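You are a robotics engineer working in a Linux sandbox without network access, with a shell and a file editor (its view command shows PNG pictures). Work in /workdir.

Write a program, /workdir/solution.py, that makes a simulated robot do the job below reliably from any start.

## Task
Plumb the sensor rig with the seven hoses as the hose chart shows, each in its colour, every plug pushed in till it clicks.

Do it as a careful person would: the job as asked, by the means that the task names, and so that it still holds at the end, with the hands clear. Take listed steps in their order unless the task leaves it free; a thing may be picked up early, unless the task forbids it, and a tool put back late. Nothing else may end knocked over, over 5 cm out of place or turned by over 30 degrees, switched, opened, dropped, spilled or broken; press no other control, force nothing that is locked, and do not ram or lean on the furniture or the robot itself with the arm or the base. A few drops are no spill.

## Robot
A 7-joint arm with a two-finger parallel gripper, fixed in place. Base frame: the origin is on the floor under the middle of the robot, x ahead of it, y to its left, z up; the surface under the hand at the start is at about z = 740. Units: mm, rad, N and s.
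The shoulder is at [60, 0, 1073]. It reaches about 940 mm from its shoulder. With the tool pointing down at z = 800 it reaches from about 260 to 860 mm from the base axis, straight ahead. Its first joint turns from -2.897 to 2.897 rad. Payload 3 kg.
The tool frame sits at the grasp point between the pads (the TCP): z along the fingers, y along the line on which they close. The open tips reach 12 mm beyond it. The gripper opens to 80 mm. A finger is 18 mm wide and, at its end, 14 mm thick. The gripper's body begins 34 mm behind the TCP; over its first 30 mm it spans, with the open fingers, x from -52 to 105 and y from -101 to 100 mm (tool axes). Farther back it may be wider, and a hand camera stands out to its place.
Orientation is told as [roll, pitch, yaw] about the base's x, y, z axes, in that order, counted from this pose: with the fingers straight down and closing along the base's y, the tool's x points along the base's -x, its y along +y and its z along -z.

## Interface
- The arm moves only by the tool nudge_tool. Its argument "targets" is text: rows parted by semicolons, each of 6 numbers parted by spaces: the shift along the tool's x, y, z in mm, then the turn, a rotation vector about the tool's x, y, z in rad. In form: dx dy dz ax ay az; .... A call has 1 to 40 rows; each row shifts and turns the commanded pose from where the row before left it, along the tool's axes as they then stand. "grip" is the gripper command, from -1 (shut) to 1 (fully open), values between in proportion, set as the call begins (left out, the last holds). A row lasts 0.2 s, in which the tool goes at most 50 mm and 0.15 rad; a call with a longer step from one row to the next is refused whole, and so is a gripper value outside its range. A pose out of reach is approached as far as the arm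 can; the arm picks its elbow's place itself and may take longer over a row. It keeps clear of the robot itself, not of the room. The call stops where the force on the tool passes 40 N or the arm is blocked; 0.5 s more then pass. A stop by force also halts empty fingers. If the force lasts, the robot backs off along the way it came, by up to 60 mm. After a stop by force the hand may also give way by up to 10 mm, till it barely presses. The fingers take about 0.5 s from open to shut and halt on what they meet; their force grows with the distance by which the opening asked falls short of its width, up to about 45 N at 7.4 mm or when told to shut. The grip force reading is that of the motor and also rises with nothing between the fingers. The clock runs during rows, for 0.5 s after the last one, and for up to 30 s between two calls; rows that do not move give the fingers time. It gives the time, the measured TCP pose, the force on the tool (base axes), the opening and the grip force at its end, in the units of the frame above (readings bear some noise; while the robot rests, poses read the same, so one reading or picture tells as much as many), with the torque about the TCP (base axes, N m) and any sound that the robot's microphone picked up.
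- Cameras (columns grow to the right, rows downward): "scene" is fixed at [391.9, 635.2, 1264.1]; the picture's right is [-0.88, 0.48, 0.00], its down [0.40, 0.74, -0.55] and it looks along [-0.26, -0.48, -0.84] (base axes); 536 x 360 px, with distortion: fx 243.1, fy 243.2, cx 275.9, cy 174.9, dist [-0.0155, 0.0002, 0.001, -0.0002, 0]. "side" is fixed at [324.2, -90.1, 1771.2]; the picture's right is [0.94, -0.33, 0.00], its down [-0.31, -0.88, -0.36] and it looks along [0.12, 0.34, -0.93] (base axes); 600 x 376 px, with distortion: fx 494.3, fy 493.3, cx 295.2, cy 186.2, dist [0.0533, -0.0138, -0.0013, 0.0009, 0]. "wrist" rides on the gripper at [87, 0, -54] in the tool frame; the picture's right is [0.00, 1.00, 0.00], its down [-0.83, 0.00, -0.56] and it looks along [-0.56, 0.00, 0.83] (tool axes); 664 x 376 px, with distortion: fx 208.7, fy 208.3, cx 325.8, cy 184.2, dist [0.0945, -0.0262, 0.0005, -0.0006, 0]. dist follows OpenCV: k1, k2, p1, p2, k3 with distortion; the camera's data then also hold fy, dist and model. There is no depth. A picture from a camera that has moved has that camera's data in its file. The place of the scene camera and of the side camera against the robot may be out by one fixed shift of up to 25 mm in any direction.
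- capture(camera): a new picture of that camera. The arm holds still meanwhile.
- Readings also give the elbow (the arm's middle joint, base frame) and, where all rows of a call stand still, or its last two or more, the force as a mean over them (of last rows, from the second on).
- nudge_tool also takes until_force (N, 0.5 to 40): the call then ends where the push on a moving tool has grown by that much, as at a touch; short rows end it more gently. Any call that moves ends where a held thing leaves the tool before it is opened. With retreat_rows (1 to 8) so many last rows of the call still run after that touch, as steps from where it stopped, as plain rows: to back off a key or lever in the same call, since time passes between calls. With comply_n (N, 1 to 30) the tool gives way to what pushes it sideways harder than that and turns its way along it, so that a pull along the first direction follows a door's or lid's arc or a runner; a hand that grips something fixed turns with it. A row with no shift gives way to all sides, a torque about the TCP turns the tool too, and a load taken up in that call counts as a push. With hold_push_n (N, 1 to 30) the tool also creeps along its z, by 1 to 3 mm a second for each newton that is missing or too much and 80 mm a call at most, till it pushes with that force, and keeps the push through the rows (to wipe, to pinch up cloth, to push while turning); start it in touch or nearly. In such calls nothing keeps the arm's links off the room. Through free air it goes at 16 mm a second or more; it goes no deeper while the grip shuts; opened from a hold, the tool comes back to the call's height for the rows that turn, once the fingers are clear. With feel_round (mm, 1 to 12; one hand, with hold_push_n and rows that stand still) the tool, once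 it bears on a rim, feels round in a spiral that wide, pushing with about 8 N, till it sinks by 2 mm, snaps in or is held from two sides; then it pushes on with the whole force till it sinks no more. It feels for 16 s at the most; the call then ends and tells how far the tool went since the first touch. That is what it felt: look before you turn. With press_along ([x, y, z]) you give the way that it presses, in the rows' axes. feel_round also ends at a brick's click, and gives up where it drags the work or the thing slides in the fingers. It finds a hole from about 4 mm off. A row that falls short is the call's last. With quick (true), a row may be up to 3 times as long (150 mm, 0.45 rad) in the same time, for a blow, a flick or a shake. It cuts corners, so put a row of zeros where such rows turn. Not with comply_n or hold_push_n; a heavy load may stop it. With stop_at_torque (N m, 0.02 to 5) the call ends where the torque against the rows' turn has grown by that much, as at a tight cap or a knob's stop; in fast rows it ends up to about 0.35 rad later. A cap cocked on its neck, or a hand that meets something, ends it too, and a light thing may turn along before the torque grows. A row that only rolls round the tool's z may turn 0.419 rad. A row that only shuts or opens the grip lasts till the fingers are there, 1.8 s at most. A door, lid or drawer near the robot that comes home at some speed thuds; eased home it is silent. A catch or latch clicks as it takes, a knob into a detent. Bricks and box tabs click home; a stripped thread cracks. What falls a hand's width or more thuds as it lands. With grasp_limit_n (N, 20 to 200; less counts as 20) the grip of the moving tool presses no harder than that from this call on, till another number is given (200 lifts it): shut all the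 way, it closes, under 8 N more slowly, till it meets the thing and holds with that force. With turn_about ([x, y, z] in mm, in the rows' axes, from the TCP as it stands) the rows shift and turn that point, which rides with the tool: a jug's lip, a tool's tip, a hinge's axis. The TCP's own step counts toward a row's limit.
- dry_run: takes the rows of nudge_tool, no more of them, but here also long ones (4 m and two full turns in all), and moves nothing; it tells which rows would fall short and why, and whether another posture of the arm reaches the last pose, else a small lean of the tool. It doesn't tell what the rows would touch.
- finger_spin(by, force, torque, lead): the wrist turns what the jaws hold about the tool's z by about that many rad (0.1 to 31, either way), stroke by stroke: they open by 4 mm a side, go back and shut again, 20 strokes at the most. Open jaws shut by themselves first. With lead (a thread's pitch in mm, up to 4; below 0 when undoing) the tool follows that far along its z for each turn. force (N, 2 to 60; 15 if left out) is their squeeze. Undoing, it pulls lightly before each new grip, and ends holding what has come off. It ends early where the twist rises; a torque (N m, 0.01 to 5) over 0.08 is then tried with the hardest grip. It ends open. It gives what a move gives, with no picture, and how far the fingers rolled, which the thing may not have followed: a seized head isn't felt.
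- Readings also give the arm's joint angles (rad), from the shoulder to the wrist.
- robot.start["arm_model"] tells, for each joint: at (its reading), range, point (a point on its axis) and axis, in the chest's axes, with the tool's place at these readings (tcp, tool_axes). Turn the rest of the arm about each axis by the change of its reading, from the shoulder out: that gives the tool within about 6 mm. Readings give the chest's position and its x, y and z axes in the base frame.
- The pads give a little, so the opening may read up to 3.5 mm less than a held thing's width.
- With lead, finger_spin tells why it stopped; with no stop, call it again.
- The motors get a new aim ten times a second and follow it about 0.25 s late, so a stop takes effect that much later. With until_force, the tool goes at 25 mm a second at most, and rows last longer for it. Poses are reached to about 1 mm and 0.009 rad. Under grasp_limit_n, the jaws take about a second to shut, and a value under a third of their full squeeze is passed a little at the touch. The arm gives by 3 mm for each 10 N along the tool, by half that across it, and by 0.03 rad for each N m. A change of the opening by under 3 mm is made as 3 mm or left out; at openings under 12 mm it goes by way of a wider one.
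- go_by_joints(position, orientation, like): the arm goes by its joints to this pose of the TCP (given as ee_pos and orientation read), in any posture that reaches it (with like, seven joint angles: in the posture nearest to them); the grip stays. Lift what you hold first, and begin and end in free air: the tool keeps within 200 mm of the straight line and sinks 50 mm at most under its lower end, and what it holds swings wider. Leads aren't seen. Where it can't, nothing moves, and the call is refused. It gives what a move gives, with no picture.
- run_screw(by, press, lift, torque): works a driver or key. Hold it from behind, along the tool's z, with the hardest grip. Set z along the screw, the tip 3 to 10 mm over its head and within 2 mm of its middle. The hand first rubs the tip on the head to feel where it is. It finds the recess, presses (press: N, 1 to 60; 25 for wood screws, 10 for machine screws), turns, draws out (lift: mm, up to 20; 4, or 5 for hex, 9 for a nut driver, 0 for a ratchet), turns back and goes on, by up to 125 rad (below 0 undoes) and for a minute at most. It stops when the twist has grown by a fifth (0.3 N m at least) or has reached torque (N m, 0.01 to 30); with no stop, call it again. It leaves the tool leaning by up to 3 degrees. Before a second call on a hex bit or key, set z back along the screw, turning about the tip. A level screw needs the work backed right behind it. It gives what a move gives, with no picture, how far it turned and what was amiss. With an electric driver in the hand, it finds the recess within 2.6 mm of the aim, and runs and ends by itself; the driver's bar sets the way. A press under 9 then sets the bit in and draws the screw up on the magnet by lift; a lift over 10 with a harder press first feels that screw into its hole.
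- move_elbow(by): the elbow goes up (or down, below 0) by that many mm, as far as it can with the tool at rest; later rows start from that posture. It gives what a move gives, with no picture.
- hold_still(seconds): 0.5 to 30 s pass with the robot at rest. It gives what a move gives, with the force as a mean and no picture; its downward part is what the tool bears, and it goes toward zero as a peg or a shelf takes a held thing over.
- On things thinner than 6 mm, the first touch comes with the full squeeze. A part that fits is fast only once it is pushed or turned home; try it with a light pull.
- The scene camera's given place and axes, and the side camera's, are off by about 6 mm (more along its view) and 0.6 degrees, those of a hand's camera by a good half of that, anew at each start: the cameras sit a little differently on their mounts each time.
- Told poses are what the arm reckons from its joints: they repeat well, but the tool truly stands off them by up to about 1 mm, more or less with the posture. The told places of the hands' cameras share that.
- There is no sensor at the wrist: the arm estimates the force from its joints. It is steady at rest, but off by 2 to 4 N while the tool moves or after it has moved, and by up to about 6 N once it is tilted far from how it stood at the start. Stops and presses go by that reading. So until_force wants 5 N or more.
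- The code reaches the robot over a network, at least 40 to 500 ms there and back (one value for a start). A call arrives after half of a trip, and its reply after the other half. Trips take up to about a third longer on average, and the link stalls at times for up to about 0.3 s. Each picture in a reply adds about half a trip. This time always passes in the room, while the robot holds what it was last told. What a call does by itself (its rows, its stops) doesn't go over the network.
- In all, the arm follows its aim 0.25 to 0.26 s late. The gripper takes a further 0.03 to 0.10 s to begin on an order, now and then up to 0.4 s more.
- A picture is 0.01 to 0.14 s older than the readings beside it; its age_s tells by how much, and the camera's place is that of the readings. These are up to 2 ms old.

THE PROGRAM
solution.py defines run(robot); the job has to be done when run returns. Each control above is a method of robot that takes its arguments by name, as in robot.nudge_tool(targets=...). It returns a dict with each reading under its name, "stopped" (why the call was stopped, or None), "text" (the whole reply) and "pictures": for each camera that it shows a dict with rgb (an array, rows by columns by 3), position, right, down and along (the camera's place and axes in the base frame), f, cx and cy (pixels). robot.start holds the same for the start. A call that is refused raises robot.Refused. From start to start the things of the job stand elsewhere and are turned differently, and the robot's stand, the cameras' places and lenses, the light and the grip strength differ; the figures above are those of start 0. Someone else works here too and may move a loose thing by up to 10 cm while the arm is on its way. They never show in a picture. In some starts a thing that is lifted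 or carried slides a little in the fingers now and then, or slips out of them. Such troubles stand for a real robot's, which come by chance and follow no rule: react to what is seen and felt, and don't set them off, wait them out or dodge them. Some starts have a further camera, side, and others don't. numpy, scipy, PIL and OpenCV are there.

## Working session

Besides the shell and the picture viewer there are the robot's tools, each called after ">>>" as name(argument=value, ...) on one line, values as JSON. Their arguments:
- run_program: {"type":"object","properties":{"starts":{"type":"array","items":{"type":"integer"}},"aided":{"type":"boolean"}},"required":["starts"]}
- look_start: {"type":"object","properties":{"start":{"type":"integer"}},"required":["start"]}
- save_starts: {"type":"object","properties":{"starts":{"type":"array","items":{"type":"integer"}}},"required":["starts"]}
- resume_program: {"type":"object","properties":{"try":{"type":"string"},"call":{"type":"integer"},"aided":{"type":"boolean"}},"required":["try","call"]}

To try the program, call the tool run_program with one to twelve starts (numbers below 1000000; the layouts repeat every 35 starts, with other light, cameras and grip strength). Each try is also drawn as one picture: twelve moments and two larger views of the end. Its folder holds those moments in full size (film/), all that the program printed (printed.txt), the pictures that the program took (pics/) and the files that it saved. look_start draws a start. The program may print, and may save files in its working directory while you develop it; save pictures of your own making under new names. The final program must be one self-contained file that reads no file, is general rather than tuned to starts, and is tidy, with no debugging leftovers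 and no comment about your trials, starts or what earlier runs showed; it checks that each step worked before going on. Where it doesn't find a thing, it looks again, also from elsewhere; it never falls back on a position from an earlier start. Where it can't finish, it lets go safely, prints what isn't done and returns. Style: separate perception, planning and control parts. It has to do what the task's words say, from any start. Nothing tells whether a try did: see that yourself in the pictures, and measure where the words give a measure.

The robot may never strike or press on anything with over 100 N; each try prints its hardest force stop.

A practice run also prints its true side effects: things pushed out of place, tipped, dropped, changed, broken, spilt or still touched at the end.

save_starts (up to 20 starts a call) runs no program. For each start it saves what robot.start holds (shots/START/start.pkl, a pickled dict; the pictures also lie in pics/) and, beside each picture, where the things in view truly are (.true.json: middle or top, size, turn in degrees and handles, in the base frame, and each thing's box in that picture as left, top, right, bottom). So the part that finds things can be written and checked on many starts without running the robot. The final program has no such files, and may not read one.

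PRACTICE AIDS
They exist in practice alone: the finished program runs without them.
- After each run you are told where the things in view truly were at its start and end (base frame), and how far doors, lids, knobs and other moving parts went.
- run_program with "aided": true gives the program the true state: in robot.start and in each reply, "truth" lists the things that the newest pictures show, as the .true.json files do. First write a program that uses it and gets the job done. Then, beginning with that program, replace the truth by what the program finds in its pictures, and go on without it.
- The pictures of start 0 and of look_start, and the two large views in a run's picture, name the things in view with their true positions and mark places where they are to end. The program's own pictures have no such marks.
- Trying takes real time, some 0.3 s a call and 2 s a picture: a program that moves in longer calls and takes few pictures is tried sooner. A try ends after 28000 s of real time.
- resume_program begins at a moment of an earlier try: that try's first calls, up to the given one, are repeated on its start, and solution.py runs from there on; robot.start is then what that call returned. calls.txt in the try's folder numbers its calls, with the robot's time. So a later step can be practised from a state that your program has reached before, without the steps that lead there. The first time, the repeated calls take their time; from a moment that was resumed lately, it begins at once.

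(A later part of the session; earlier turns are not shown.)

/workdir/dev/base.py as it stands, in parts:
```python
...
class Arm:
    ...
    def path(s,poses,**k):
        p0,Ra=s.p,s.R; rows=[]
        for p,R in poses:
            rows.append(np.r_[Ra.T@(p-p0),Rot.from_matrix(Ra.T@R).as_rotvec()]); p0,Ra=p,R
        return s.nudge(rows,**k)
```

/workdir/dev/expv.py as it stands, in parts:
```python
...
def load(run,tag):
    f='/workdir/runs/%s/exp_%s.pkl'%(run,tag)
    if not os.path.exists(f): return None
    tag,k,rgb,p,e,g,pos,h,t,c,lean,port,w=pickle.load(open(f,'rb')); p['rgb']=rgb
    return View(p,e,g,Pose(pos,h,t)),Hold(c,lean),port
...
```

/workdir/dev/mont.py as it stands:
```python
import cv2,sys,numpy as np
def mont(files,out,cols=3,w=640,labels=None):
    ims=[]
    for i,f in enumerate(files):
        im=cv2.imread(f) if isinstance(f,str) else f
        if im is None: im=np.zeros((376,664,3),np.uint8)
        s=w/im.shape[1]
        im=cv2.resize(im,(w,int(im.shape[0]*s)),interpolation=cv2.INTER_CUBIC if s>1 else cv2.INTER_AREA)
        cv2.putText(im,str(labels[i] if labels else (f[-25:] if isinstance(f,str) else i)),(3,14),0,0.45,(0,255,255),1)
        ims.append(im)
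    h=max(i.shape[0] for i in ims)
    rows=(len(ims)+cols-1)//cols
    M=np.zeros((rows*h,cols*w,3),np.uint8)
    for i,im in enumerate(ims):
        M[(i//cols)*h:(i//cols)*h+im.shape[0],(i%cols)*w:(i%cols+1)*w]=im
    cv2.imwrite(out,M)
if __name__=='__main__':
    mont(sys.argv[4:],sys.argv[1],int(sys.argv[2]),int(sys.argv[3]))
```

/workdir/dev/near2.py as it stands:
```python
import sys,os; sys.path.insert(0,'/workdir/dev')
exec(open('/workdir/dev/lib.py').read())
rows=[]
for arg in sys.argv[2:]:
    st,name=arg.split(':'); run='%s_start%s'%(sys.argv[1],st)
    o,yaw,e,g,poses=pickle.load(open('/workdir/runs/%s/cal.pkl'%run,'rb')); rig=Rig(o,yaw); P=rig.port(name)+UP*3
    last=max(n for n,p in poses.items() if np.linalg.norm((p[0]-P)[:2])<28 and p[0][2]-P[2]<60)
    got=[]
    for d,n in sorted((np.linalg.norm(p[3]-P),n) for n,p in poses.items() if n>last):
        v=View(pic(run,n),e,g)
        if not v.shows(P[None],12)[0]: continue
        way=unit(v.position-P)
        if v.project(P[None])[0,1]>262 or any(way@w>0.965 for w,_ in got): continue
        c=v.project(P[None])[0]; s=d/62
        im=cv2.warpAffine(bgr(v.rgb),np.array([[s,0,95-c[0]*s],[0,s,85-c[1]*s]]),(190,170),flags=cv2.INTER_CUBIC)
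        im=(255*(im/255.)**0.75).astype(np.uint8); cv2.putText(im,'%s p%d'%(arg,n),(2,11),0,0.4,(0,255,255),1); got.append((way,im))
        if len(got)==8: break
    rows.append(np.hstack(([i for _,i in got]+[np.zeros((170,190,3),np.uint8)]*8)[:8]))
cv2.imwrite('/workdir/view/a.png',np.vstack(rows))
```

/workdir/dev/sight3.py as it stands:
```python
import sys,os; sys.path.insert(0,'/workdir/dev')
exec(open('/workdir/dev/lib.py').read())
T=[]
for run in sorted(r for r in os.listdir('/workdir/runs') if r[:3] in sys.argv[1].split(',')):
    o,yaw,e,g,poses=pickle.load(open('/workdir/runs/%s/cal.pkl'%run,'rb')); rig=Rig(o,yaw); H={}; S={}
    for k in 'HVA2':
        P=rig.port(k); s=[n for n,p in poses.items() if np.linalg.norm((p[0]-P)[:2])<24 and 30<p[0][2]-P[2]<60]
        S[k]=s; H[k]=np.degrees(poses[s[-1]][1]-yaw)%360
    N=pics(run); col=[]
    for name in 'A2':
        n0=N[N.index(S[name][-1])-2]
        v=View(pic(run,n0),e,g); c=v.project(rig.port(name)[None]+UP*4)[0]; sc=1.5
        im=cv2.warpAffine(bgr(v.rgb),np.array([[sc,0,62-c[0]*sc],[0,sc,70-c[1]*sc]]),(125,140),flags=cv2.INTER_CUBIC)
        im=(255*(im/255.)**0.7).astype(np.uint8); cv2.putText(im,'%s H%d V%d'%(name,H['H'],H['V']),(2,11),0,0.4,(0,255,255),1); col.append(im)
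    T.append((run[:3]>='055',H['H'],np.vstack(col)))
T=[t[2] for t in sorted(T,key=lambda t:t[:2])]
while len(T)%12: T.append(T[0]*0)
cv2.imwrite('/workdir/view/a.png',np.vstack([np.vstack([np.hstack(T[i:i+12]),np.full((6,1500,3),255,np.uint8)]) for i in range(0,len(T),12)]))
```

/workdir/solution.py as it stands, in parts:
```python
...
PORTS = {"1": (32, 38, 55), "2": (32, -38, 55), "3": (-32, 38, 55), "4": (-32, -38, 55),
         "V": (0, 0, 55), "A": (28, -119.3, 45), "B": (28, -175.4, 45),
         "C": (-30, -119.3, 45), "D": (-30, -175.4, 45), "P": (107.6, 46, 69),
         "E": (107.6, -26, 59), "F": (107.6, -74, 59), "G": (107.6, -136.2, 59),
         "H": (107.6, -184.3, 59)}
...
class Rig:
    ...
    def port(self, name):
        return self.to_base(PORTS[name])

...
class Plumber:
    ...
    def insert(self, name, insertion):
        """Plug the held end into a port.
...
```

>>> run_program(starts=[345517,735397,136754,875463,948561,622217,466829,200936,560050,820962,385109,665339])

```text
start 345517: the program ran to its end; ended at 1419 s after 842 calls; force stops 0; side effects: none; picture: runs/056_start345517/film.png
truly, at the start (base frame, mm): red hose middle [296.0, 488.0, 751.0]; red hose plug middle [352.0, 413.0, 754.0], turned 48.0 degrees; red hose plug middle [377.0, 441.0, 754.0], turned -132.0 degrees; white hose middle [878.0, 104.0, 751.0]; white hose plug middle [801.0, 158.0, 754.0], turned -136.0 degrees; white hose plug middle [829.0, 184.0, 754.0], turned 43.0 degrees; white hose middle [812.0, 42.0, 751.0]; white hose plug middle [735.0, 97.0, 754.0], turned -136.0 degrees; white hose plug middle [763.0, 123.0, 754.0], turned 43.0 degrees; white hose middle [746.0, -19.0, 751.0]; white hose plug middle [669.0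, 36.0, 754.0], turned -136.0 degrees; white hose plug middle [697.0, 62.0, 754.0], turned 43.0 degrees; yellow hose middle [248.0, 434.0, 751.0]; yellow hose plug middle [304.0, 359.0, 754.0], turned -130.0 degrees; yellow hose plug middle [329.0, 387.0, 754.0], turned -130.0 degrees; green hose middle [392.0, 595.0, 751.0]
truly, at the end (base frame, mm): red hose middle [571.0, 273.0, 831.0]; red hose plug middle [503.0, 359.0, 806.0], turned 147.0 degrees; red hose plug middle [654.0, 208.0, 795.0], turned 169.0 degrees; white hose middle [527.0, 390.0, 853.0]; white hose plug middle [550.0, 417.0, 819.0], turned -1.0 degrees; white hose plug middle [601.0, 369.0, 809.0], turned -143.0 degrees; white hose middle [708.0, 318.0, 857.0]; white hose plug middle [680.0, 291.0, 810.0], turned -159.0 degrees; white hose plug middle [636.0, 335.0, 809.0], turned 118.0 degrees; white hose middle [612.0, 283.0, 811.0]; white hose plug middle [715.0, 258.0, 809.0], turned 103.0 degrees; white hose plug middle [508.0, 309.0, 805.0], turned 109.0 degrees; yellow hose middle [559.0, 244.0, 820.0]; yellow hose plug middle [573.0, 205.0, 796.0], turned -67.0 degrees; yellow hose plug middle [558.0, 306.0, 805.0], turned -93.0 degrees; green hose middle [532.0, 241.0, 842.0]

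start 735397: the program ran to its end; ended at 1577 s after 871 calls; force stops 0; side effects: none; picture: runs/056_start735397/film.png
truly, at the start (base frame, mm): red hose middle [337.0, 414.0, 751.0]; red hose plug middle [384.0, 332.0, 754.0], turned 42.0 degrees; red hose plug middle [412.0, 358.0, 754.0], turned -138.0 degrees; white hose middle [881.0, 38.0, 751.0]; white hose plug middle [800.0, 85.0, 754.0], turned -131.0 degrees; white hose plug middle [825.0, 113.0, 754.0], turned 48.0 degrees; white hose middle [822.0, -29.0, 751.0]; white hose plug middle [740.0, 18.0, 754.0], turned -131.0 degrees; white hose plug middle [765.0, 46.0, 754.0], turned 48.0 degrees; white hose middle [762.0, -96.0, 751.0]; white hose plug middle [680.0, -49.0, 754.0], turned -131.0 degrees; white hose plug middle [706.0, -21.0, 754.0], turned 48.0 degrees; yellow hose middle [283.0, 365.0, 751.0]; yellow hose plug middle [331.0, 284.0, 754.0], turned -136.0 degrees; yellow hose plug middle [359.0, 310.0, 754.0], turned -137.0 degrees; green hose middle [444.0, 510.0, 751.0]
truly, at the end (base frame, mm): red hose middle [598.0, 194.0, 836.0]; red hose plug middle [519.0, 271.0, 806.0], turned 140.0 degrees; red hose plug middle [680.0, 131.0, 796.0], turned 161.0 degrees; white hose middle [544.0, 312.0, 859.0]; white hose plug middle [563.0, 333.0, 820.0], turned 1.0 degrees; white hose plug middle [616.0, 287.0, 809.0], turned -166.0 degrees; white hose middle [719.0, 250.0, 823.0]; white hose plug middle [701.0, 216.0, 810.0], turned -154.0 degrees; white hose plug middle [654.0, 256.0, 810.0], turned 131.0 degrees; white hose middle [632.0, 197.0, 819.0]; white hose plug middle [737.0, 186.0, 810.0], turned 111.0 degrees; white hose plug middle [528.0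, 222.0, 805.0], turned 103.0 degrees; yellow hose middle [582.0, 163.0, 819.0]; yellow hose plug middle [600.0, 123.0, 795.0], turned -66.0 degrees; yellow hose plug middle [577.0, 222.0, 806.0], turned -94.0 degrees; green hose middle [553.0, 153.0, 840.0]

start 136754: the program ran to its end; ended at 1374 s after 822 calls; force stops 0; side effects: none; picture: runs/056_start136754/film.png
truly, at the start (base frame, mm): red hose middle [248.0, 480.0, 751.0]; red hose plug middle [313.0, 412.0, 754.0], turned 55.0 degrees; red hose plug middle [335.0, 443.0, 754.0], turned -124.0 degrees; white hose middle [805.0, 115.0, 751.0]; white hose plug middle [726.0, 166.0, 754.0], turned -134.0 degrees; white hose plug middle [753.0, 193.0, 754.0], turned 45.0 degrees; white hose middle [741.0, 51.0, 751.0]; white hose plug middle [662.0, 102.0, 754.0], turned -134.0 degrees; white hose plug middle [689.0, 129.0, 754.0], turned 45.0 degrees; white hose middle [678.0, -13.0, 751.0]; white hose plug middle [599.0, 38.0, 754.0], turned -134.0 degrees; white hose plug middle [626.0, 65.0, 754.0], turned 45.0 degrees; yellow hose middle [207.0, 420.0, 751.0]; yellow hose plug middle [273.0, 353.0, 754.0], turned -123.0 degrees; yellow hose plug middle [294.0, 384.0, 754.0], turned -123.0 degrees; green hose middle [330.0, 598.0, 751.0]
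truly, at the end (base frame, mm): red hose middle [529.0, 264.0, 833.0]; red hose plug middle [461.0, 339.0, 806.0], turned 135.0 degrees; red hose plug middle [619.0, 196.0, 796.0], turned 177.0 degrees; white hose middle [664.0, 305.0, 858.0]; white hose plug middle [641.0, 281.0, 810.0], turned -170.0 degrees; white hose plug middle [594.0, 322.0, 810.0], turned 132.0 degrees; white hose middle [579.0, 274.0, 815.0]; white hose plug middle [677.0, 250.0, 809.0], turned 107.0 degrees; white hose plug middle [468.0, 289.0, 805.0], turned 123.0 degrees; white hose middle [534.0, 421.0, 871.0]; white hose plug middle [558.0, 354.0, 810.0], turned -34.0 degrees; white hose plug middle [504.0, 400.0, 820.0], turned -92.0 degrees; yellow hose middle [495.0, 233.0, 818.0]; yellow hose plug middle [538.0, 189.0, 797.0], turned -16.0 degrees; yellow hose plug middle [518.0, 289.0, 806.0], turned -100.0 degrees; green hose middle [491.0, 220.0, 840.0]

start 875463: the program ran to its end; ended at 1366 s after 792 calls; force stops 0; side effects: none; picture: runs/056_start875463/film.png
truly, at the start (base frame, mm): red hose middle [287.0, 479.0, 751.0]; red hose plug middle [318.0, 390.0, 754.0], turned 31.0 degrees; red hose plug middle [351.0, 410.0, 754.0], turned -149.0 degrees; white hose middle [836.0, 55.0, 751.0]; white hose plug middle [757.0, 105.0, 754.0], turned -133.0 degrees; white hose plug middle [783.0, 133.0, 754.0], turned 46.0 degrees; white hose middle [774.0, -10.0, 751.0]; white hose plug middle [694.0, 40.0, 754.0], turned -133.0 degrees; white hose plug middle [721.0, 68.0, 754.0], turned 46.0 degrees; white hose middle [711.0, -75.0, 751.0]; white hose plug middle [632.0, -25.0, 754.0], turned -133.0 degrees; white hose plug middle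 [658.0, 3.0, 754.0], turned 46.0 degrees; yellow hose middle [225.0, 441.0, 751.0]; yellow hose plug middle [257.0, 353.0, 754.0], turned -147.0 degrees; yellow hose plug middle [289.0, 373.0, 754.0], turned -148.0 degrees; green hose middle [411.0, 553.0, 751.0]
truly, at the end (base frame, mm): red hose middle [574.0, 233.0, 829.0]; red hose plug middle [511.0, 322.0, 805.0], turned 142.0 degrees; red hose plug middle [640.0, 152.0, 796.0], turned 147.0 degrees; white hose middle [708.0, 256.0, 850.0]; white hose plug middle [678.0, 232.0, 809.0], turned -179.0 degrees; white hose plug middle [640.0, 281.0, 809.0], turned 121.0 degrees; white hose middle [615.0, 234.0, 817.0]; white hose plug middle [708.0, 194.0, 810.0], turned 96.0 degrees; white hose plug middle [510.0, 272.0, 806.0], turned 118.0 degrees; white hose middle [598.0, 386.0, 875.0]; white hose plug middle [610.0, 318.0, 809.0], turned -42.0 degrees; white hose plug middle [566.0, 374.0, 819.0], turned -108.0 degrees; yellow hose middle [525.0, 212.0, 816.0]; yellow hose plug middle [560.0, 160.0, 795.0], turned -16.0 degrees; yellow hose plug middle [559.0, 263.0, 806.0], turned -108.0 degrees; green hose middle [524.0, 202.0, 837.0]

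start 948561: the program ran to its end; ended at 1560 s after 788 calls; force stops 0; side effects: none; picture: runs/056_start948561/film.png
truly, at the start (base frame, mm): red hose middle [233.0, 501.0, 751.0]; red hose plug middle [274.0, 417.0, 754.0], turned 38.0 degrees; red hose plug middle [304.0, 440.0, 754.0], turned -142.0 degrees; white hose middle [795.0, 94.0, 751.0]; white hose plug middle [719.0, 149.0, 754.0], turned -137.0 degrees; white hose plug middle [747.0, 175.0, 754.0], turned 42.0 degrees; white hose middle [728.0, 33.0, 751.0]; white hose plug middle [652.0, 89.0, 754.0], turned -137.0 degrees; white hose plug middle [680.0, 114.0, 754.0], turned 42.0 degrees; white hose middle [662.0, -27.0, 751.0]; white hose plug middle [586.0, 28.0, 754.0], turned -137.0 degrees; white hose plug middle [614.0, 54.0, 754.0], turned 42.0 degrees; yellow hose middle [176.0, 456.0, 751.0]; yellow hose plug middle [218.0, 372.0, 754.0], turned -140.0 degrees; yellow hose plug middle [247.0, 396.0, 754.0], turned -141.0 degrees; green hose middle [346.0, 589.0, 751.0]
truly, at the end (base frame, mm): red hose middle [540.0, 301.0, 828.0]; red hose plug middle [447.0, 348.0, 805.0], turned 166.0 degrees; red hose plug middle [626.0, 234.0, 796.0], turned 166.0 degrees; white hose middle [640.0, 362.0, 831.0]; white hose plug middle [634.0, 322.0, 809.0], turned -162.0 degrees; white hose plug middle [581.0, 354.0, 809.0], turned 142.0 degrees; white hose middle [575.0, 289.0, 812.0]; white hose plug middle [675.0, 297.0, 811.0], turned 179.0 degrees; white hose plug middle [462.0, 300.0, 806.0], turned 119.0 degrees; white hose middle [488.0, 406.0, 896.0]; white hose plug middle [480.0, 415.0, 820.0], turned -10.0 degrees; white hose plug middle [540.0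, 379.0, 810.0], turned -110.0 degrees; yellow hose middle [494.0, 246.0, 831.0]; yellow hose plug middle [549.0, 213.0, 796.0], turned -2.0 degrees; yellow hose plug middle [511.0, 308.0, 806.0], turned -95.0 degrees; green hose middle [495.0, 234.0, 842.0]

start 622217: the program ran to its end; ended at 1538 s after 868 calls; force stops 0; side effects: none; picture: runs/056_start622217/film.png
truly, at the start (base frame, mm): red hose middle [275.0, 555.0, 751.0]; red hose plug middle [311.0, 469.0, 754.0], turned 34.0 degrees; red hose plug middle [343.0, 491.0, 754.0], turned -145.0 degrees; white hose middle [846.0, 116.0, 751.0]; white hose plug middle [769.0, 169.0, 754.0], turned -135.0 degrees; white hose plug middle [796.0, 195.0, 754.0], turned 44.0 degrees; white hose middle [782.0, 53.0, 751.0]; white hose plug middle [704.0, 106.0, 754.0], turned -135.0 degrees; white hose plug middle [731.0, 133.0, 754.0], turned 44.0 degrees; white hose middle [717.0, -9.0, 751.0]; white hose plug middle [639.0, 44.0, 754.0], turned -135.0 degrees; white hose plug middle [666.0, 70.0, 754.0], turned 44.0 degrees; yellow hose middle [215.0, 514.0, 751.0]; yellow hose plug middle [252.0, 428.0, 754.0], turned -143.0 degrees; yellow hose plug middle [283.0, 449.0, 754.0], turned -144.0 degrees; green hose middle [393.0, 637.0, 751.0]
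truly, at the end (base frame, mm): red hose middle [578.0, 342.0, 843.0]; red hose plug middle [483.0, 385.0, 806.0], turned 173.0 degrees; red hose plug middle [668.0, 281.0, 796.0], turned 173.0 degrees; white hose middle [676.0, 387.0, 825.0]; white hose plug middle [672.0, 369.0, 809.0], turned -150.0 degrees; white hose plug middle [617.0, 398.0, 809.0], turned 119.0 degrees; white hose middle [614.0, 336.0, 814.0]; white hose plug middle [714.0, 346.0, 810.0], turned -174.0 degrees; white hose plug middle [502.0, 339.0, 806.0], turned 120.0 degrees; white hose middle [527.0, 457.0, 890.0]; white hose plug middle [513.0, 454.0, 820.0], turned 7.0 degrees; white hose plug middle [575.0, 421.0, 809.0], turned -154.0 degrees; yellow hose middle [545.0, 305.0, 844.0]; yellow hose plug middle [592.0, 256.0, 795.0], turned -5.0 degrees; yellow hose plug middle [550.0, 349.0, 805.0], turned -89.0 degrees; green hose middle [539.0, 276.0, 839.0]

start 466829: the program ran to its end; ended at 1693 s after 829 calls; force stops 0; side effects: none; picture: runs/056_start466829/film.png
truly, at the start (base frame, mm): red hose middle [282.0, 414.0, 751.0]; red hose plug middle [327.0, 331.0, 754.0], turned 40.0 degrees; red hose plug middle [356.0, 355.0, 754.0], turned -140.0 degrees; white hose middle [847.0, -1.0, 751.0]; white hose plug middle [771.0, 53.0, 754.0], turned -136.0 degrees; white hose plug middle [798.0, 79.0, 754.0], turned 43.0 degrees; white hose middle [781.0, -63.0, 751.0]; white hose plug middle [705.0, -8.0, 754.0], turned -136.0 degrees; white hose plug middle [733.0, 18.0, 754.0], turned 43.0 degrees; white hose middle [715.0, -124.0, 751.0]; white hose plug middle [639.0, -70.0, 754.0], turned -136.0 degrees; white hose plug middle [667.0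, -44.0, 754.0], turned 43.0 degrees; yellow hose middle [227.0, 367.0, 751.0]; yellow hose plug middle [271.0, 285.0, 754.0], turned -138.0 degrees; yellow hose plug middle [301.0, 309.0, 754.0], turned -139.0 degrees; green hose middle [393.0, 506.0, 751.0]
truly, at the end (base frame, mm): red hose middle [583.0, 192.0, 829.0]; red hose plug middle [500.0, 249.0, 805.0], turned 160.0 degrees; red hose plug middle [679.0, 134.0, 796.0], turned 169.0 degrees; white hose middle [693.0, 258.0, 822.0]; white hose plug middle [688.0, 222.0, 809.0], turned -176.0 degrees; white hose plug middle [634.0, 254.0, 810.0], turned 140.0 degrees; white hose middle [622.0, 193.0, 814.0]; white hose plug middle [728.0, 197.0, 809.0], turned 174.0 degrees; white hose plug middle [516.0, 201.0, 806.0], turned 140.0 degrees; white hose middle [518.0, 293.0, 862.0]; white hose plug middle [534.0, 316.0, 819.0], turned -7.0 degrees; white hose plug middle [594.0, 279.0, 809.0], turned -135.0 degrees; yellow hose middle [624.0, 176.0, 828.0]; yellow hose plug middle [601.0, 114.0, 796.0], turned 7.0 degrees; yellow hose plug middle [565.0, 209.0, 805.0], turned -28.0 degrees; green hose middle [549.0, 137.0, 841.0]
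green hose 3-D: a pose was out of reach

start 200936: the program ran to its end; ended at 1285 s after 786 calls; force stops 0; side effects: none; picture: runs/056_start200936/film.png
truly, at the start (base frame, mm): red hose middle [419.0, 182.0, 751.0]; red hose plug middle [387.0, 94.0, 754.0], turned -9.0 degrees; red hose plug middle [425.0, 88.0, 754.0], turned 172.0 degrees; white hose middle [522.0, -503.0, 751.0]; white hose plug middle [507.0, -411.0, 754.0], turned 178.0 degrees; white hose plug middle [545.0, -412.0, 754.0], turned -3.0 degrees; white hose middle [432.0, -499.0, 751.0]; white hose plug middle [417.0, -407.0, 754.0], turned 178.0 degrees; white hose plug middle [455.0, -408.0, 754.0], turned -3.0 degrees; white hose middle [342.0, -495.0, 751.0]; white hose plug middle [327.0, -402.0, 754.0], turned 178.0 degrees; white hose plug middle [365.0, -404.0, 754.0], turned -3.0 degrees; yellow hose middle [348.0, 192.0, 751.0]; yellow hose plug middle [316.0, 104.0, 754.0], turned 174.0 degrees; yellow hose plug middle [354.0, 99.0, 754.0], turned 173.0 degrees; green hose middle [562.0, 161.0, 751.0]
truly, at the end (base frame, mm): red hose middle [489.0, -188.0, 834.0]; red hose plug middle [486.0, -80.0, 806.0], turned 105.0 degrees; red hose plug middle [509.0, -292.0, 796.0], turned 125.0 degrees; white hose middle [617.0, -225.0, 826.0]; white hose plug middle [582.0, -243.0, 810.0], turned 132.0 degrees; white hose plug middle [574.0, -181.0, 809.0], turned 80.0 degrees; white hose middle [525.0, -213.0, 822.0]; white hose plug middle [588.0, -290.0, 811.0], turned 128.0 degrees; white hose plug middle [459.0, -122.0, 805.0], turned 81.0 degrees; white hose middle [529.0, -68.0, 862.0]; white hose plug middle [560.0, -64.0, 820.0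], turned -55.0 degrees; white hose plug middle [568.0, -134.0, 810.0], turned 176.0 degrees; yellow hose middle [437.0, -180.0, 830.0]; yellow hose plug middle [444.0, -243.0, 796.0], turned -61.0 degrees; yellow hose plug middle [495.0, -155.0, 806.0], turned -139.0 degrees; green hose middle [438.0, -190.0, 842.0]

start 560050: the program ran to its end; ended at 1356 s after 825 calls; force stops 0; side effects: none; picture: runs/056_start560050/film.png
truly, at the start (base frame, mm): red hose middle [583.0, 228.0, 751.0]; red hose plug middle [562.0, 136.0, 754.0], turned -2.0 degrees; red hose plug middle [600.0, 136.0, 754.0], turned 179.0 degrees; white hose middle [698.0, -444.0, 751.0]; white hose plug middle [682.0, -351.0, 754.0], turned 179.0 degrees; white hose plug middle [720.0, -352.0, 754.0], turned -2.0 degrees; white hose middle [608.0, -440.0, 751.0]; white hose plug middle [592.0, -347.0, 754.0], turned 179.0 degrees; white hose plug middle [630.0, -349.0, 754.0], turned -2.0 degrees; white hose middle [518.0, -437.0, 751.0]; white hose plug middle [502.0, -344.0, 754.0], turned 179.0 degrees; white hose plug middle [540.0, -345.0, 754.0], turned -2.0 degrees; yellow hose middle [511.0, 229.0, 751.0]; yellow hose plug middle [490.0, 138.0, 754.0], turned -180.0 degrees; yellow hose plug middle [528.0, 137.0, 754.0], turned 180.0 degrees; green hose middle [727.0, 224.0, 751.0]
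truly, at the end (base frame, mm): red hose middle [652.0, -114.0, 832.0]; red hose plug middle [664.0, -12.0, 805.0], turned 124.0 degrees; red hose plug middle [617.0, -219.0, 796.0], turned 96.0 degrees; white hose middle [743.0, -196.0, 827.0]; white hose plug middle [702.0, -198.0, 810.0], turned 130.0 degrees; white hose plug middle [715.0, -137.0, 810.0], turned 72.0 degrees; white hose middle [672.0, -143.0, 813.0]; white hose plug middle [692.0, -244.0, 810.0], turned 97.0 degrees; white hose plug middle [625.0, -43.0, 806.0], turned 85.0 degrees; white hose middle [748.0, -17.0, 875.0]; white hose plug middle [725.0, -89.0, 811.0], turned -92.0 degrees; white hose plug middle [739.0, -20.0, 820.0], turned -131.0 degrees; yellow hose middle [597.0, -89.0, 814.0]; yellow hose plug middle [571.0, -152.0, 795.0], turned -68.0 degrees; yellow hose plug middle [649.0, -86.0, 806.0], turned -158.0 degrees; green hose middle [573.0, -96.0, 839.0]

start 820962: the program ran to its end; ended at 1497 s after 790 calls; force stops 0; side effects: none; picture: runs/056_start820962/film.png
truly, at the start (base frame, mm): red hose middle [266.0, 410.0, 751.0]; red hose plug middle [319.0, 333.0, 754.0], turned 46.0 degrees; red hose plug middle [345.0, 360.0, 754.0], turned -134.0 degrees; white hose middle [827.0, 50.0, 751.0]; white hose plug middle [745.0, 96.0, 754.0], turned -130.0 degrees; white hose plug middle [770.0, 124.0, 754.0], turned 49.0 degrees; white hose middle [768.0, -18.0, 751.0]; white hose plug middle [686.0, 28.0, 754.0], turned -130.0 degrees; white hose plug middle [711.0, 56.0, 754.0], turned 49.0 degrees; white hose middle [709.0, -86.0, 751.0]; white hose plug middle [627.0, -40.0, 754.0], turned -130.0 degrees; white hose plug middle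 [652.0, -12.0, 754.0], turned 49.0 degrees; yellow hose middle [216.0, 358.0, 751.0]; yellow hose plug middle [269.0, 281.0, 754.0], turned -132.0 degrees; yellow hose plug middle [295.0, 308.0, 754.0], turned -133.0 degrees; green hose middle [366.0, 514.0, 751.0]
truly, at the end (base frame, mm): red hose middle [521.0, 184.0, 834.0]; red hose plug middle [456.0, 271.0, 806.0], turned 132.0 degrees; red hose plug middle [605.0, 119.0, 795.0], turned 179.0 degrees; white hose middle [654.0, 233.0, 825.0]; white hose plug middle [633.0, 202.0, 810.0], turned -175.0 degrees; white hose plug middle [589.0, 246.0, 810.0], turned 122.0 degrees; white hose middle [567.0, 190.0, 811.0]; white hose plug middle [667.0, 169.0, 809.0], turned 176.0 degrees; white hose plug middle [461.0, 222.0, 806.0], turned 123.0 degrees; white hose middle [504.0, 331.0, 877.0]; white hose plug middle [555.0, 279.0, 809.0], turned -34.0 degrees; white hose plug middle [504.0, 330.0, 820.0], turned -71.0 degrees; yellow hose middle [480.0, 165.0, 822.0]; yellow hose plug middle [524.0, 117.0, 796.0], turned -13.0 degrees; yellow hose plug middle [510.0, 218.0, 806.0], turned -109.0 degrees; green hose middle [478.0, 151.0, 840.0]

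start 385109: the program ran to its end; ended at 1581 s after 793 calls; force stops 0; side effects: none; picture: runs/056_start385109/film.png
truly, at the start (base frame, mm): red hose middle [293.0, 384.0, 751.0]; red hose plug middle [338.0, 302.0, 754.0], turned 40.0 degrees; red hose plug middle [367.0, 326.0, 754.0], turned -139.0 degrees; white hose middle [845.0, -36.0, 751.0]; white hose plug middle [769.0, 21.0, 754.0], turned -138.0 degrees; white hose plug middle [798.0, 46.0, 754.0], turned 41.0 degrees; white hose middle [777.0, -95.0, 751.0]; white hose plug middle [702.0, -39.0, 754.0], turned -138.0 degrees; white hose plug middle [730.0, -14.0, 754.0], turned 41.0 degrees; white hose middle [710.0, -155.0, 751.0]; white hose plug middle [634.0, -99.0, 754.0], turned -138.0 degrees; white hose plug middle [663.0, -73.0, 754.0], turned 41.0 degrees; yellow hose middle [238.0, 336.0, 751.0]; yellow hose plug middle [284.0, 255.0, 754.0], turned -138.0 degrees; yellow hose plug middle [313.0, 279.0, 754.0], turned -138.0 degrees; green hose middle [402.0, 477.0, 751.0]
truly, at the end (base frame, mm): red hose middle [555.0, 165.0, 841.0]; red hose plug middle [475.0, 226.0, 806.0], turned 156.0 degrees; red hose plug middle [648.0, 101.0, 795.0], turned 166.0 degrees; white hose middle [671.0, 225.0, 823.0]; white hose plug middle [661.0, 189.0, 810.0], turned -175.0 degrees; white hose plug middle [609.0, 224.0, 810.0], turned 131.0 degrees; white hose middle [598.0, 162.0, 814.0]; white hose plug middle [700.0, 161.0, 810.0], turned -166.0 degrees; white hose plug middle [489.0, 178.0, 807.0], turned 122.0 degrees; white hose middle [494.0, 270.0, 864.0]; white hose plug middle [512.0, 292.0, 819.0], turned -9.0 degrees; white hose plug middle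 [570.0, 252.0, 810.0], turned -132.0 degrees; yellow hose middle [519.0, 124.0, 825.0]; yellow hose plug middle [569.0, 86.0, 795.0], turned -14.0 degrees; yellow hose plug middle [537.0, 183.0, 807.0], turned -98.0 degrees; green hose middle [516.0, 110.0, 839.0]

start 665339: the program ran to its end; ended at 1503 s after 756 calls; force stops 0; side effects: none; picture: runs/056_start665339/film.png
truly, at the start (base frame, mm): red hose middle [461.0, 121.0, 751.0]; red hose plug middle [447.0, 28.0, 754.0], turned 2.0 degrees; red hose plug middle [485.0, 30.0, 754.0], turned -177.0 degrees; white hose middle [608.0, -526.0, 751.0]; white hose plug middle [586.0, -435.0, 754.0], turned -178.0 degrees; white hose plug middle [624.0, -433.0, 754.0], turned 1.0 degrees; white hose middle [518.0, -529.0, 751.0]; white hose plug middle [496.0, -437.0, 754.0], turned -178.0 degrees; white hose plug middle [534.0, -436.0, 754.0], turned 1.0 degrees; white hose middle [428.0, -531.0, 751.0]; white hose plug middle [406.0, -440.0, 754.0], turned -178.0 degrees; white hose plug middle [444.0, -439.0, 754.0], turned 1.0 degrees; yellow hose middle [389.0, 117.0, 751.0]; yellow hose plug middle [375.0, 24.0, 754.0], turned -175.0 degrees; yellow hose plug middle [413.0, 26.0, 754.0], turned -176.0 degrees; green hose middle [605.0, 128.0, 751.0]
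truly, at the end (base frame, mm): red hose middle [487.0, -208.0, 835.0]; red hose plug middle [509.0, -102.0, 805.0], turned 84.0 degrees; red hose plug middle [490.0, -314.0, 795.0], turned 126.0 degrees; white hose middle [615.0, -280.0, 841.0]; white hose plug middle [571.0, -280.0, 809.0], turned 141.0 degrees; white hose plug middle [576.0, -219.0, 810.0], turned 73.0 degrees; white hose middle [515.0, -243.0, 817.0]; white hose plug middle [568.0, -328.0, 809.0], turned 150.0 degrees; white hose plug middle [474.0, -137.0, 806.0], turned 91.0 degrees; white hose middle [592.0, -97.0, 877.0]; white hose plug middle [580.0, -170.0, 809.0], turned -80.0 degrees; white hose plug middle [584.0, -100.0, 820.0], turned -123.0 degrees; yellow hose middle [441.0, -188.0, 829.0]; yellow hose plug middle [436.0, -254.0, 795.0], turned -65.0 degrees; yellow hose plug middle [503.0, -177.0, 805.0], turned -167.0 degrees; green hose middle [438.0, -198.0, 841.0]
```

```bash
cd /workdir; cmp solution.py src_056/solution_clean.py && echo "solution is the tested file"; for r in runs/056*; do echo "$r: $(tr '\n' '|' < $r/printed.txt)"; done; python3 dev/endview.py one $(ls runs | grep ^056); for p in A C 2 D 3 4 B 1; do python3 dev/pinch.py 056 $p; done; python3 -c "
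import cv2,numpy as np
for out,ks in (('q1','AC2B'),('q2','D341')):
    ims=[]
    for k in ks:
        im=cv2.imread('view/p%s.png'%k); cv2.putText(im,k,(2,40),0,0.9,(255,0,255),2); ims.append(im); ims.append(np.full((5,im.shape[1],3),255,np.uint8))
    cv2.imwrite('view/%s.png'%out,np.vstack(ims))"; python3 dev/sight3.py 056
```

```text
solution is the tested file
runs/056_start136754: 
runs/056_start200936: 
runs/056_start345517: 
runs/056_start385109: 
runs/056_start466829: green hose 3-D: a pose was out of reach|
runs/056_start560050: 
runs/056_start622217: 
runs/056_start665339: 
runs/056_start735397: 
runs/056_start820962: 
runs/056_start875463: 
runs/056_start948561: 
```

View /workdir/view/end.png

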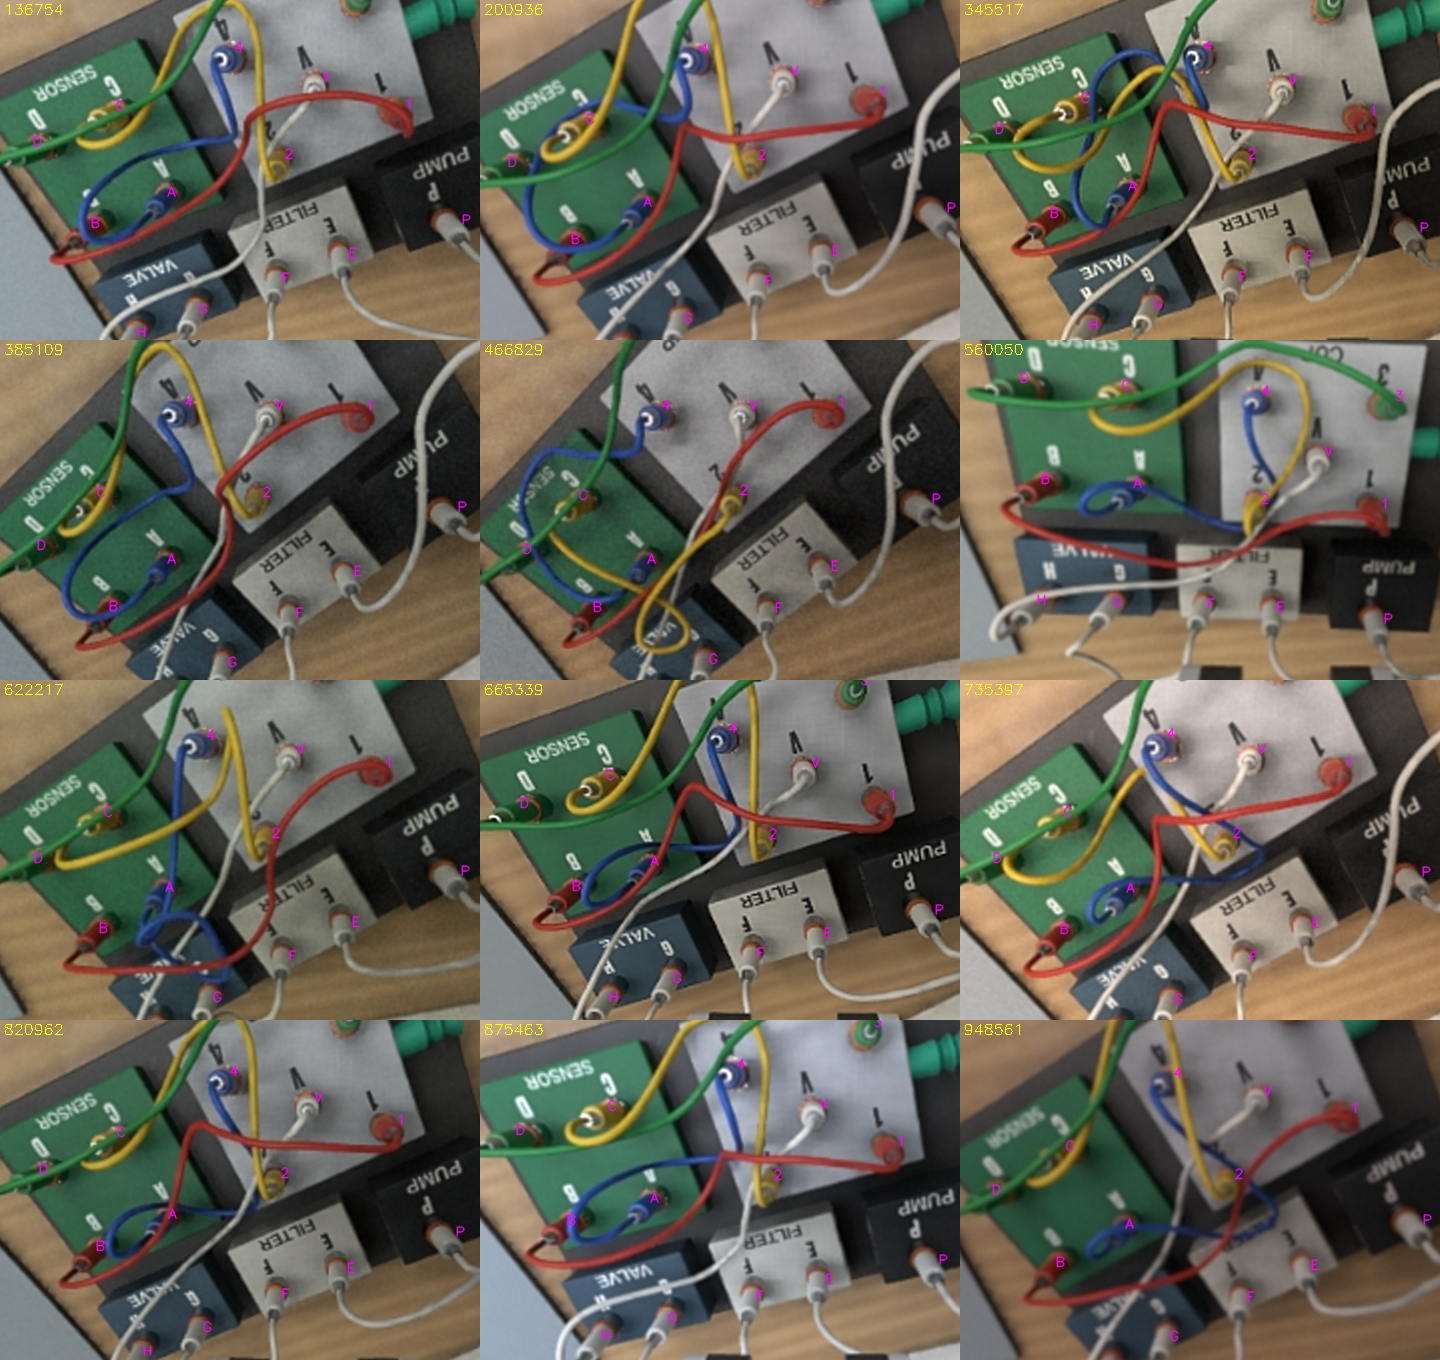

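View /workdir/view/q1.png

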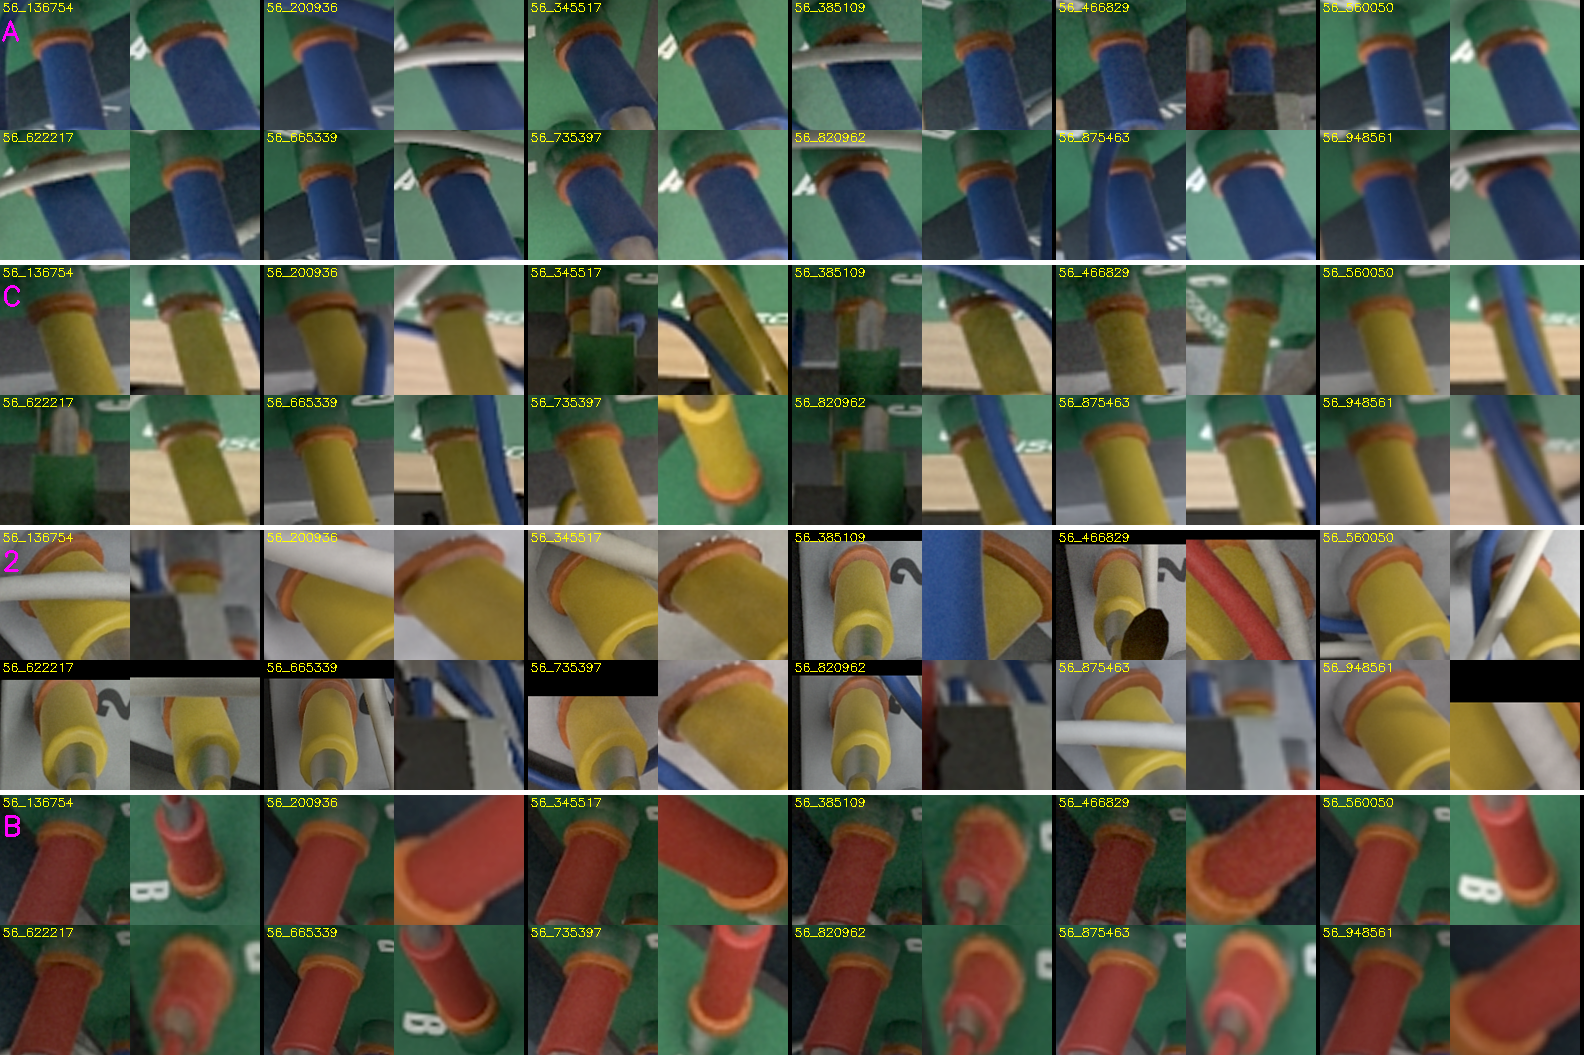

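View /workdir/view/q2.png

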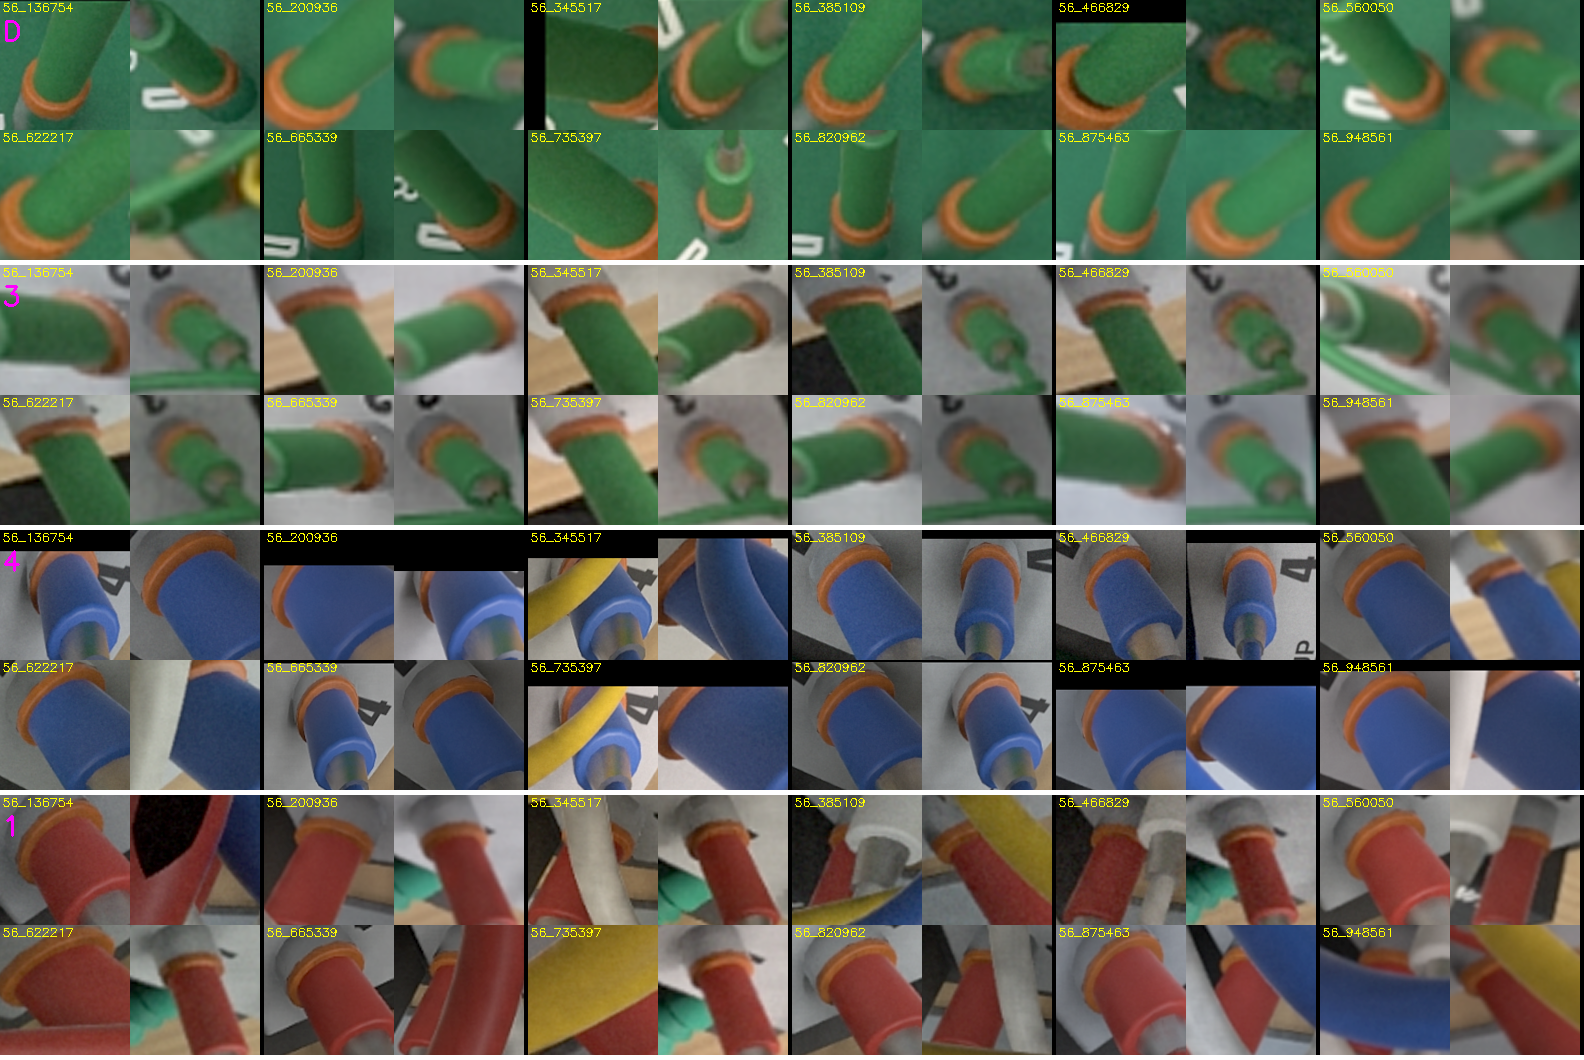

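View /workdir/view/a.png

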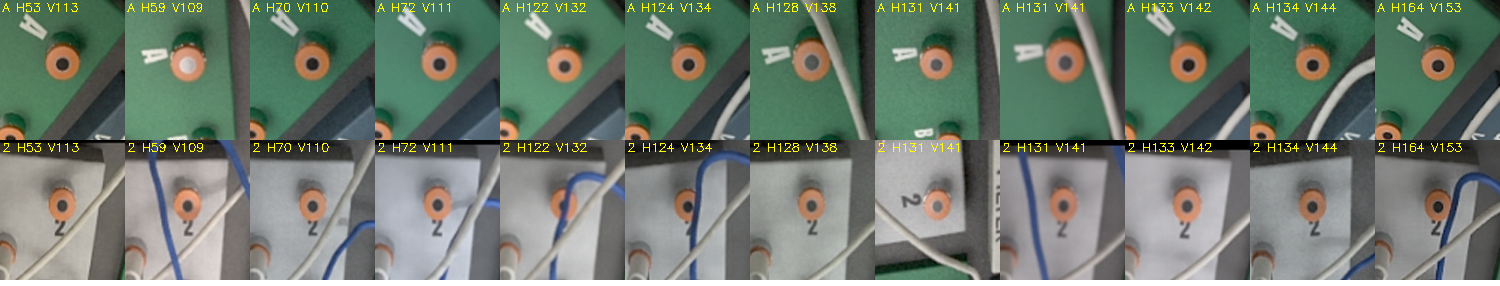

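```bash
cd /workdir; python3 dev/near2.py 056 560050:2 200936:C 345517:C 385109:A 622217:A 200936:A; python3 - <<'EOF'
import sys,os; sys.path.insert(0,'/workdir/dev')
exec(open('/workdir/dev/lib.py').read())
for run in sorted(r for r in os.listdir('/workdir/runs') if r[:3]=='056'):
    o,yaw,e,g,poses=pickle.load(open('/workdir/runs/%s/cal.pkl'%run,'rb')); rig=Rig(o,yaw)
    goes={k:sum(np.linalg.norm((p[0]-rig.port(k))[:2])<24 and 30<p[0][2]-rig.port(k)[2]<60 for p in poses.values()) for k in PORTS}
    picks=sum(p[0][2]<775 for p in poses.values())
    print(run,'pics',len(poses),'pictures at ground',picks,'ports with goes != 1:',{k:int(v) for k,v in goes.items() if v!=1})
EOF
grep -n "#" solution.py | grep -v "=====" | cut -c1-150
```

```text
056_start136754 pics 128 pictures at ground 16 ports with goes != 1: {}
056_start200936 pics 129 pictures at ground 17 ports with goes != 1: {}
056_start345517 pics 135 pictures at ground 19 ports with goes != 1: {}
056_start385109 pics 130 pictures at ground 18 ports with goes != 1: {}
056_start466829 pics 134 pictures at ground 17 ports with goes != 1: {}
056_start560050 pics 128 pictures at ground 16 ports with goes != 1: {}
056_start622217 pics 139 pictures at ground 21 ports with goes != 1: {'A': 3}
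056_start665339 pics 127 pictures at ground 15 ports with goes != 1: {}
056_start735397 pics 136 pictures at ground 20 ports with goes != 1: {}
056_start820962 pics 128 pictures at ground 16 ports with goes != 1: {}
056_start875463 pics 129 pictures at ground 17 ports with goes != 1: {}
056_start948561 pics 132 pictures at ground 17 ports with goes != 1: {'A': 2}
20:# The job and the shapes of its parts
26:# The rig's frame: x to its back, y to its left, z up, with the origin on the bench under port V.
32:# Boxes of the rig as x from, x to, y from, y to, top.
40:# A plug is measured from the middle of its coloured barrel; its tip ends in a ball.
42:# The edges of one half of a plug seen from its side, from (along, across) to (along, across).
53:# Geometry
202:WRIST_STOP = deg(135)   # the middle of the angles that the last joint cannot take
206:# Perception
584:# Planning
587:OPENING = 27.0          # wide enough for a barrel, narrow enough to pass beside the next one
588:TRAVEL_Z = 925.0        # above the arches of the plugged hoses
589:FREE_Z = 975.0          # no plugged hose can be pulled up so far
590:HANGING_Z = 1080.0      # a held hose hangs free of the bench
591:CROSSING_Z = 1200.0     # it hangs free of the rig and its hoses
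592:HOSE_REACH = 255.0      # how far the ends of a hose can be drawn apart without pulling on a port
593:LAY_DISTANCE = 220.0    # from a port to where the far plug of its hose is laid
594:DRAWN_ROUND = 0.19      # the part of the hand's turn by which that plug is then drawn round the port
595:FULL_STRETCH = 700.0    # from the shoulder to the wrist
596:LEAST_LEAN = deg(29)    # of a hold that can be swung upright in a port
597:# Least and most degrees by which the hand turns off a hose's line at its second end, so that no plug comes
598:# down on another hose and pinches it: H-V is arched between ports A and 2, the slack of 4-A is wound into
599:# an S clear of port C, and port 2 is entered from the side away from H-V.
602:# What stands around the rig, in its frame: the chart that leans behind it and a bin on its right.
944:# Control
947:# Ways to shed a hose from the hand: ahead and left in mm, tilt and turn in degrees.
1138:ROUND_LOOKS = ((100, -30, 270), (180, -10, 230), (265, 10, 260), (265, -35, 230))   # heading, tilt, distance
1142:OVER_TURN = 0.6         # the pads spring back by about so much after they have been made to slip
1143:# Steps of a push as (force in N, rocking in degrees): in the hold that turned the plug, and in a firm one.
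1146:GIVE = 0.45             # of the arm along the tool, in mm for each N
1176:    # ---- finding things ----
1321:    # ---- handling a plug ----
1470:    # ---- plugging in ----
1683:    # ---- the job ----
```

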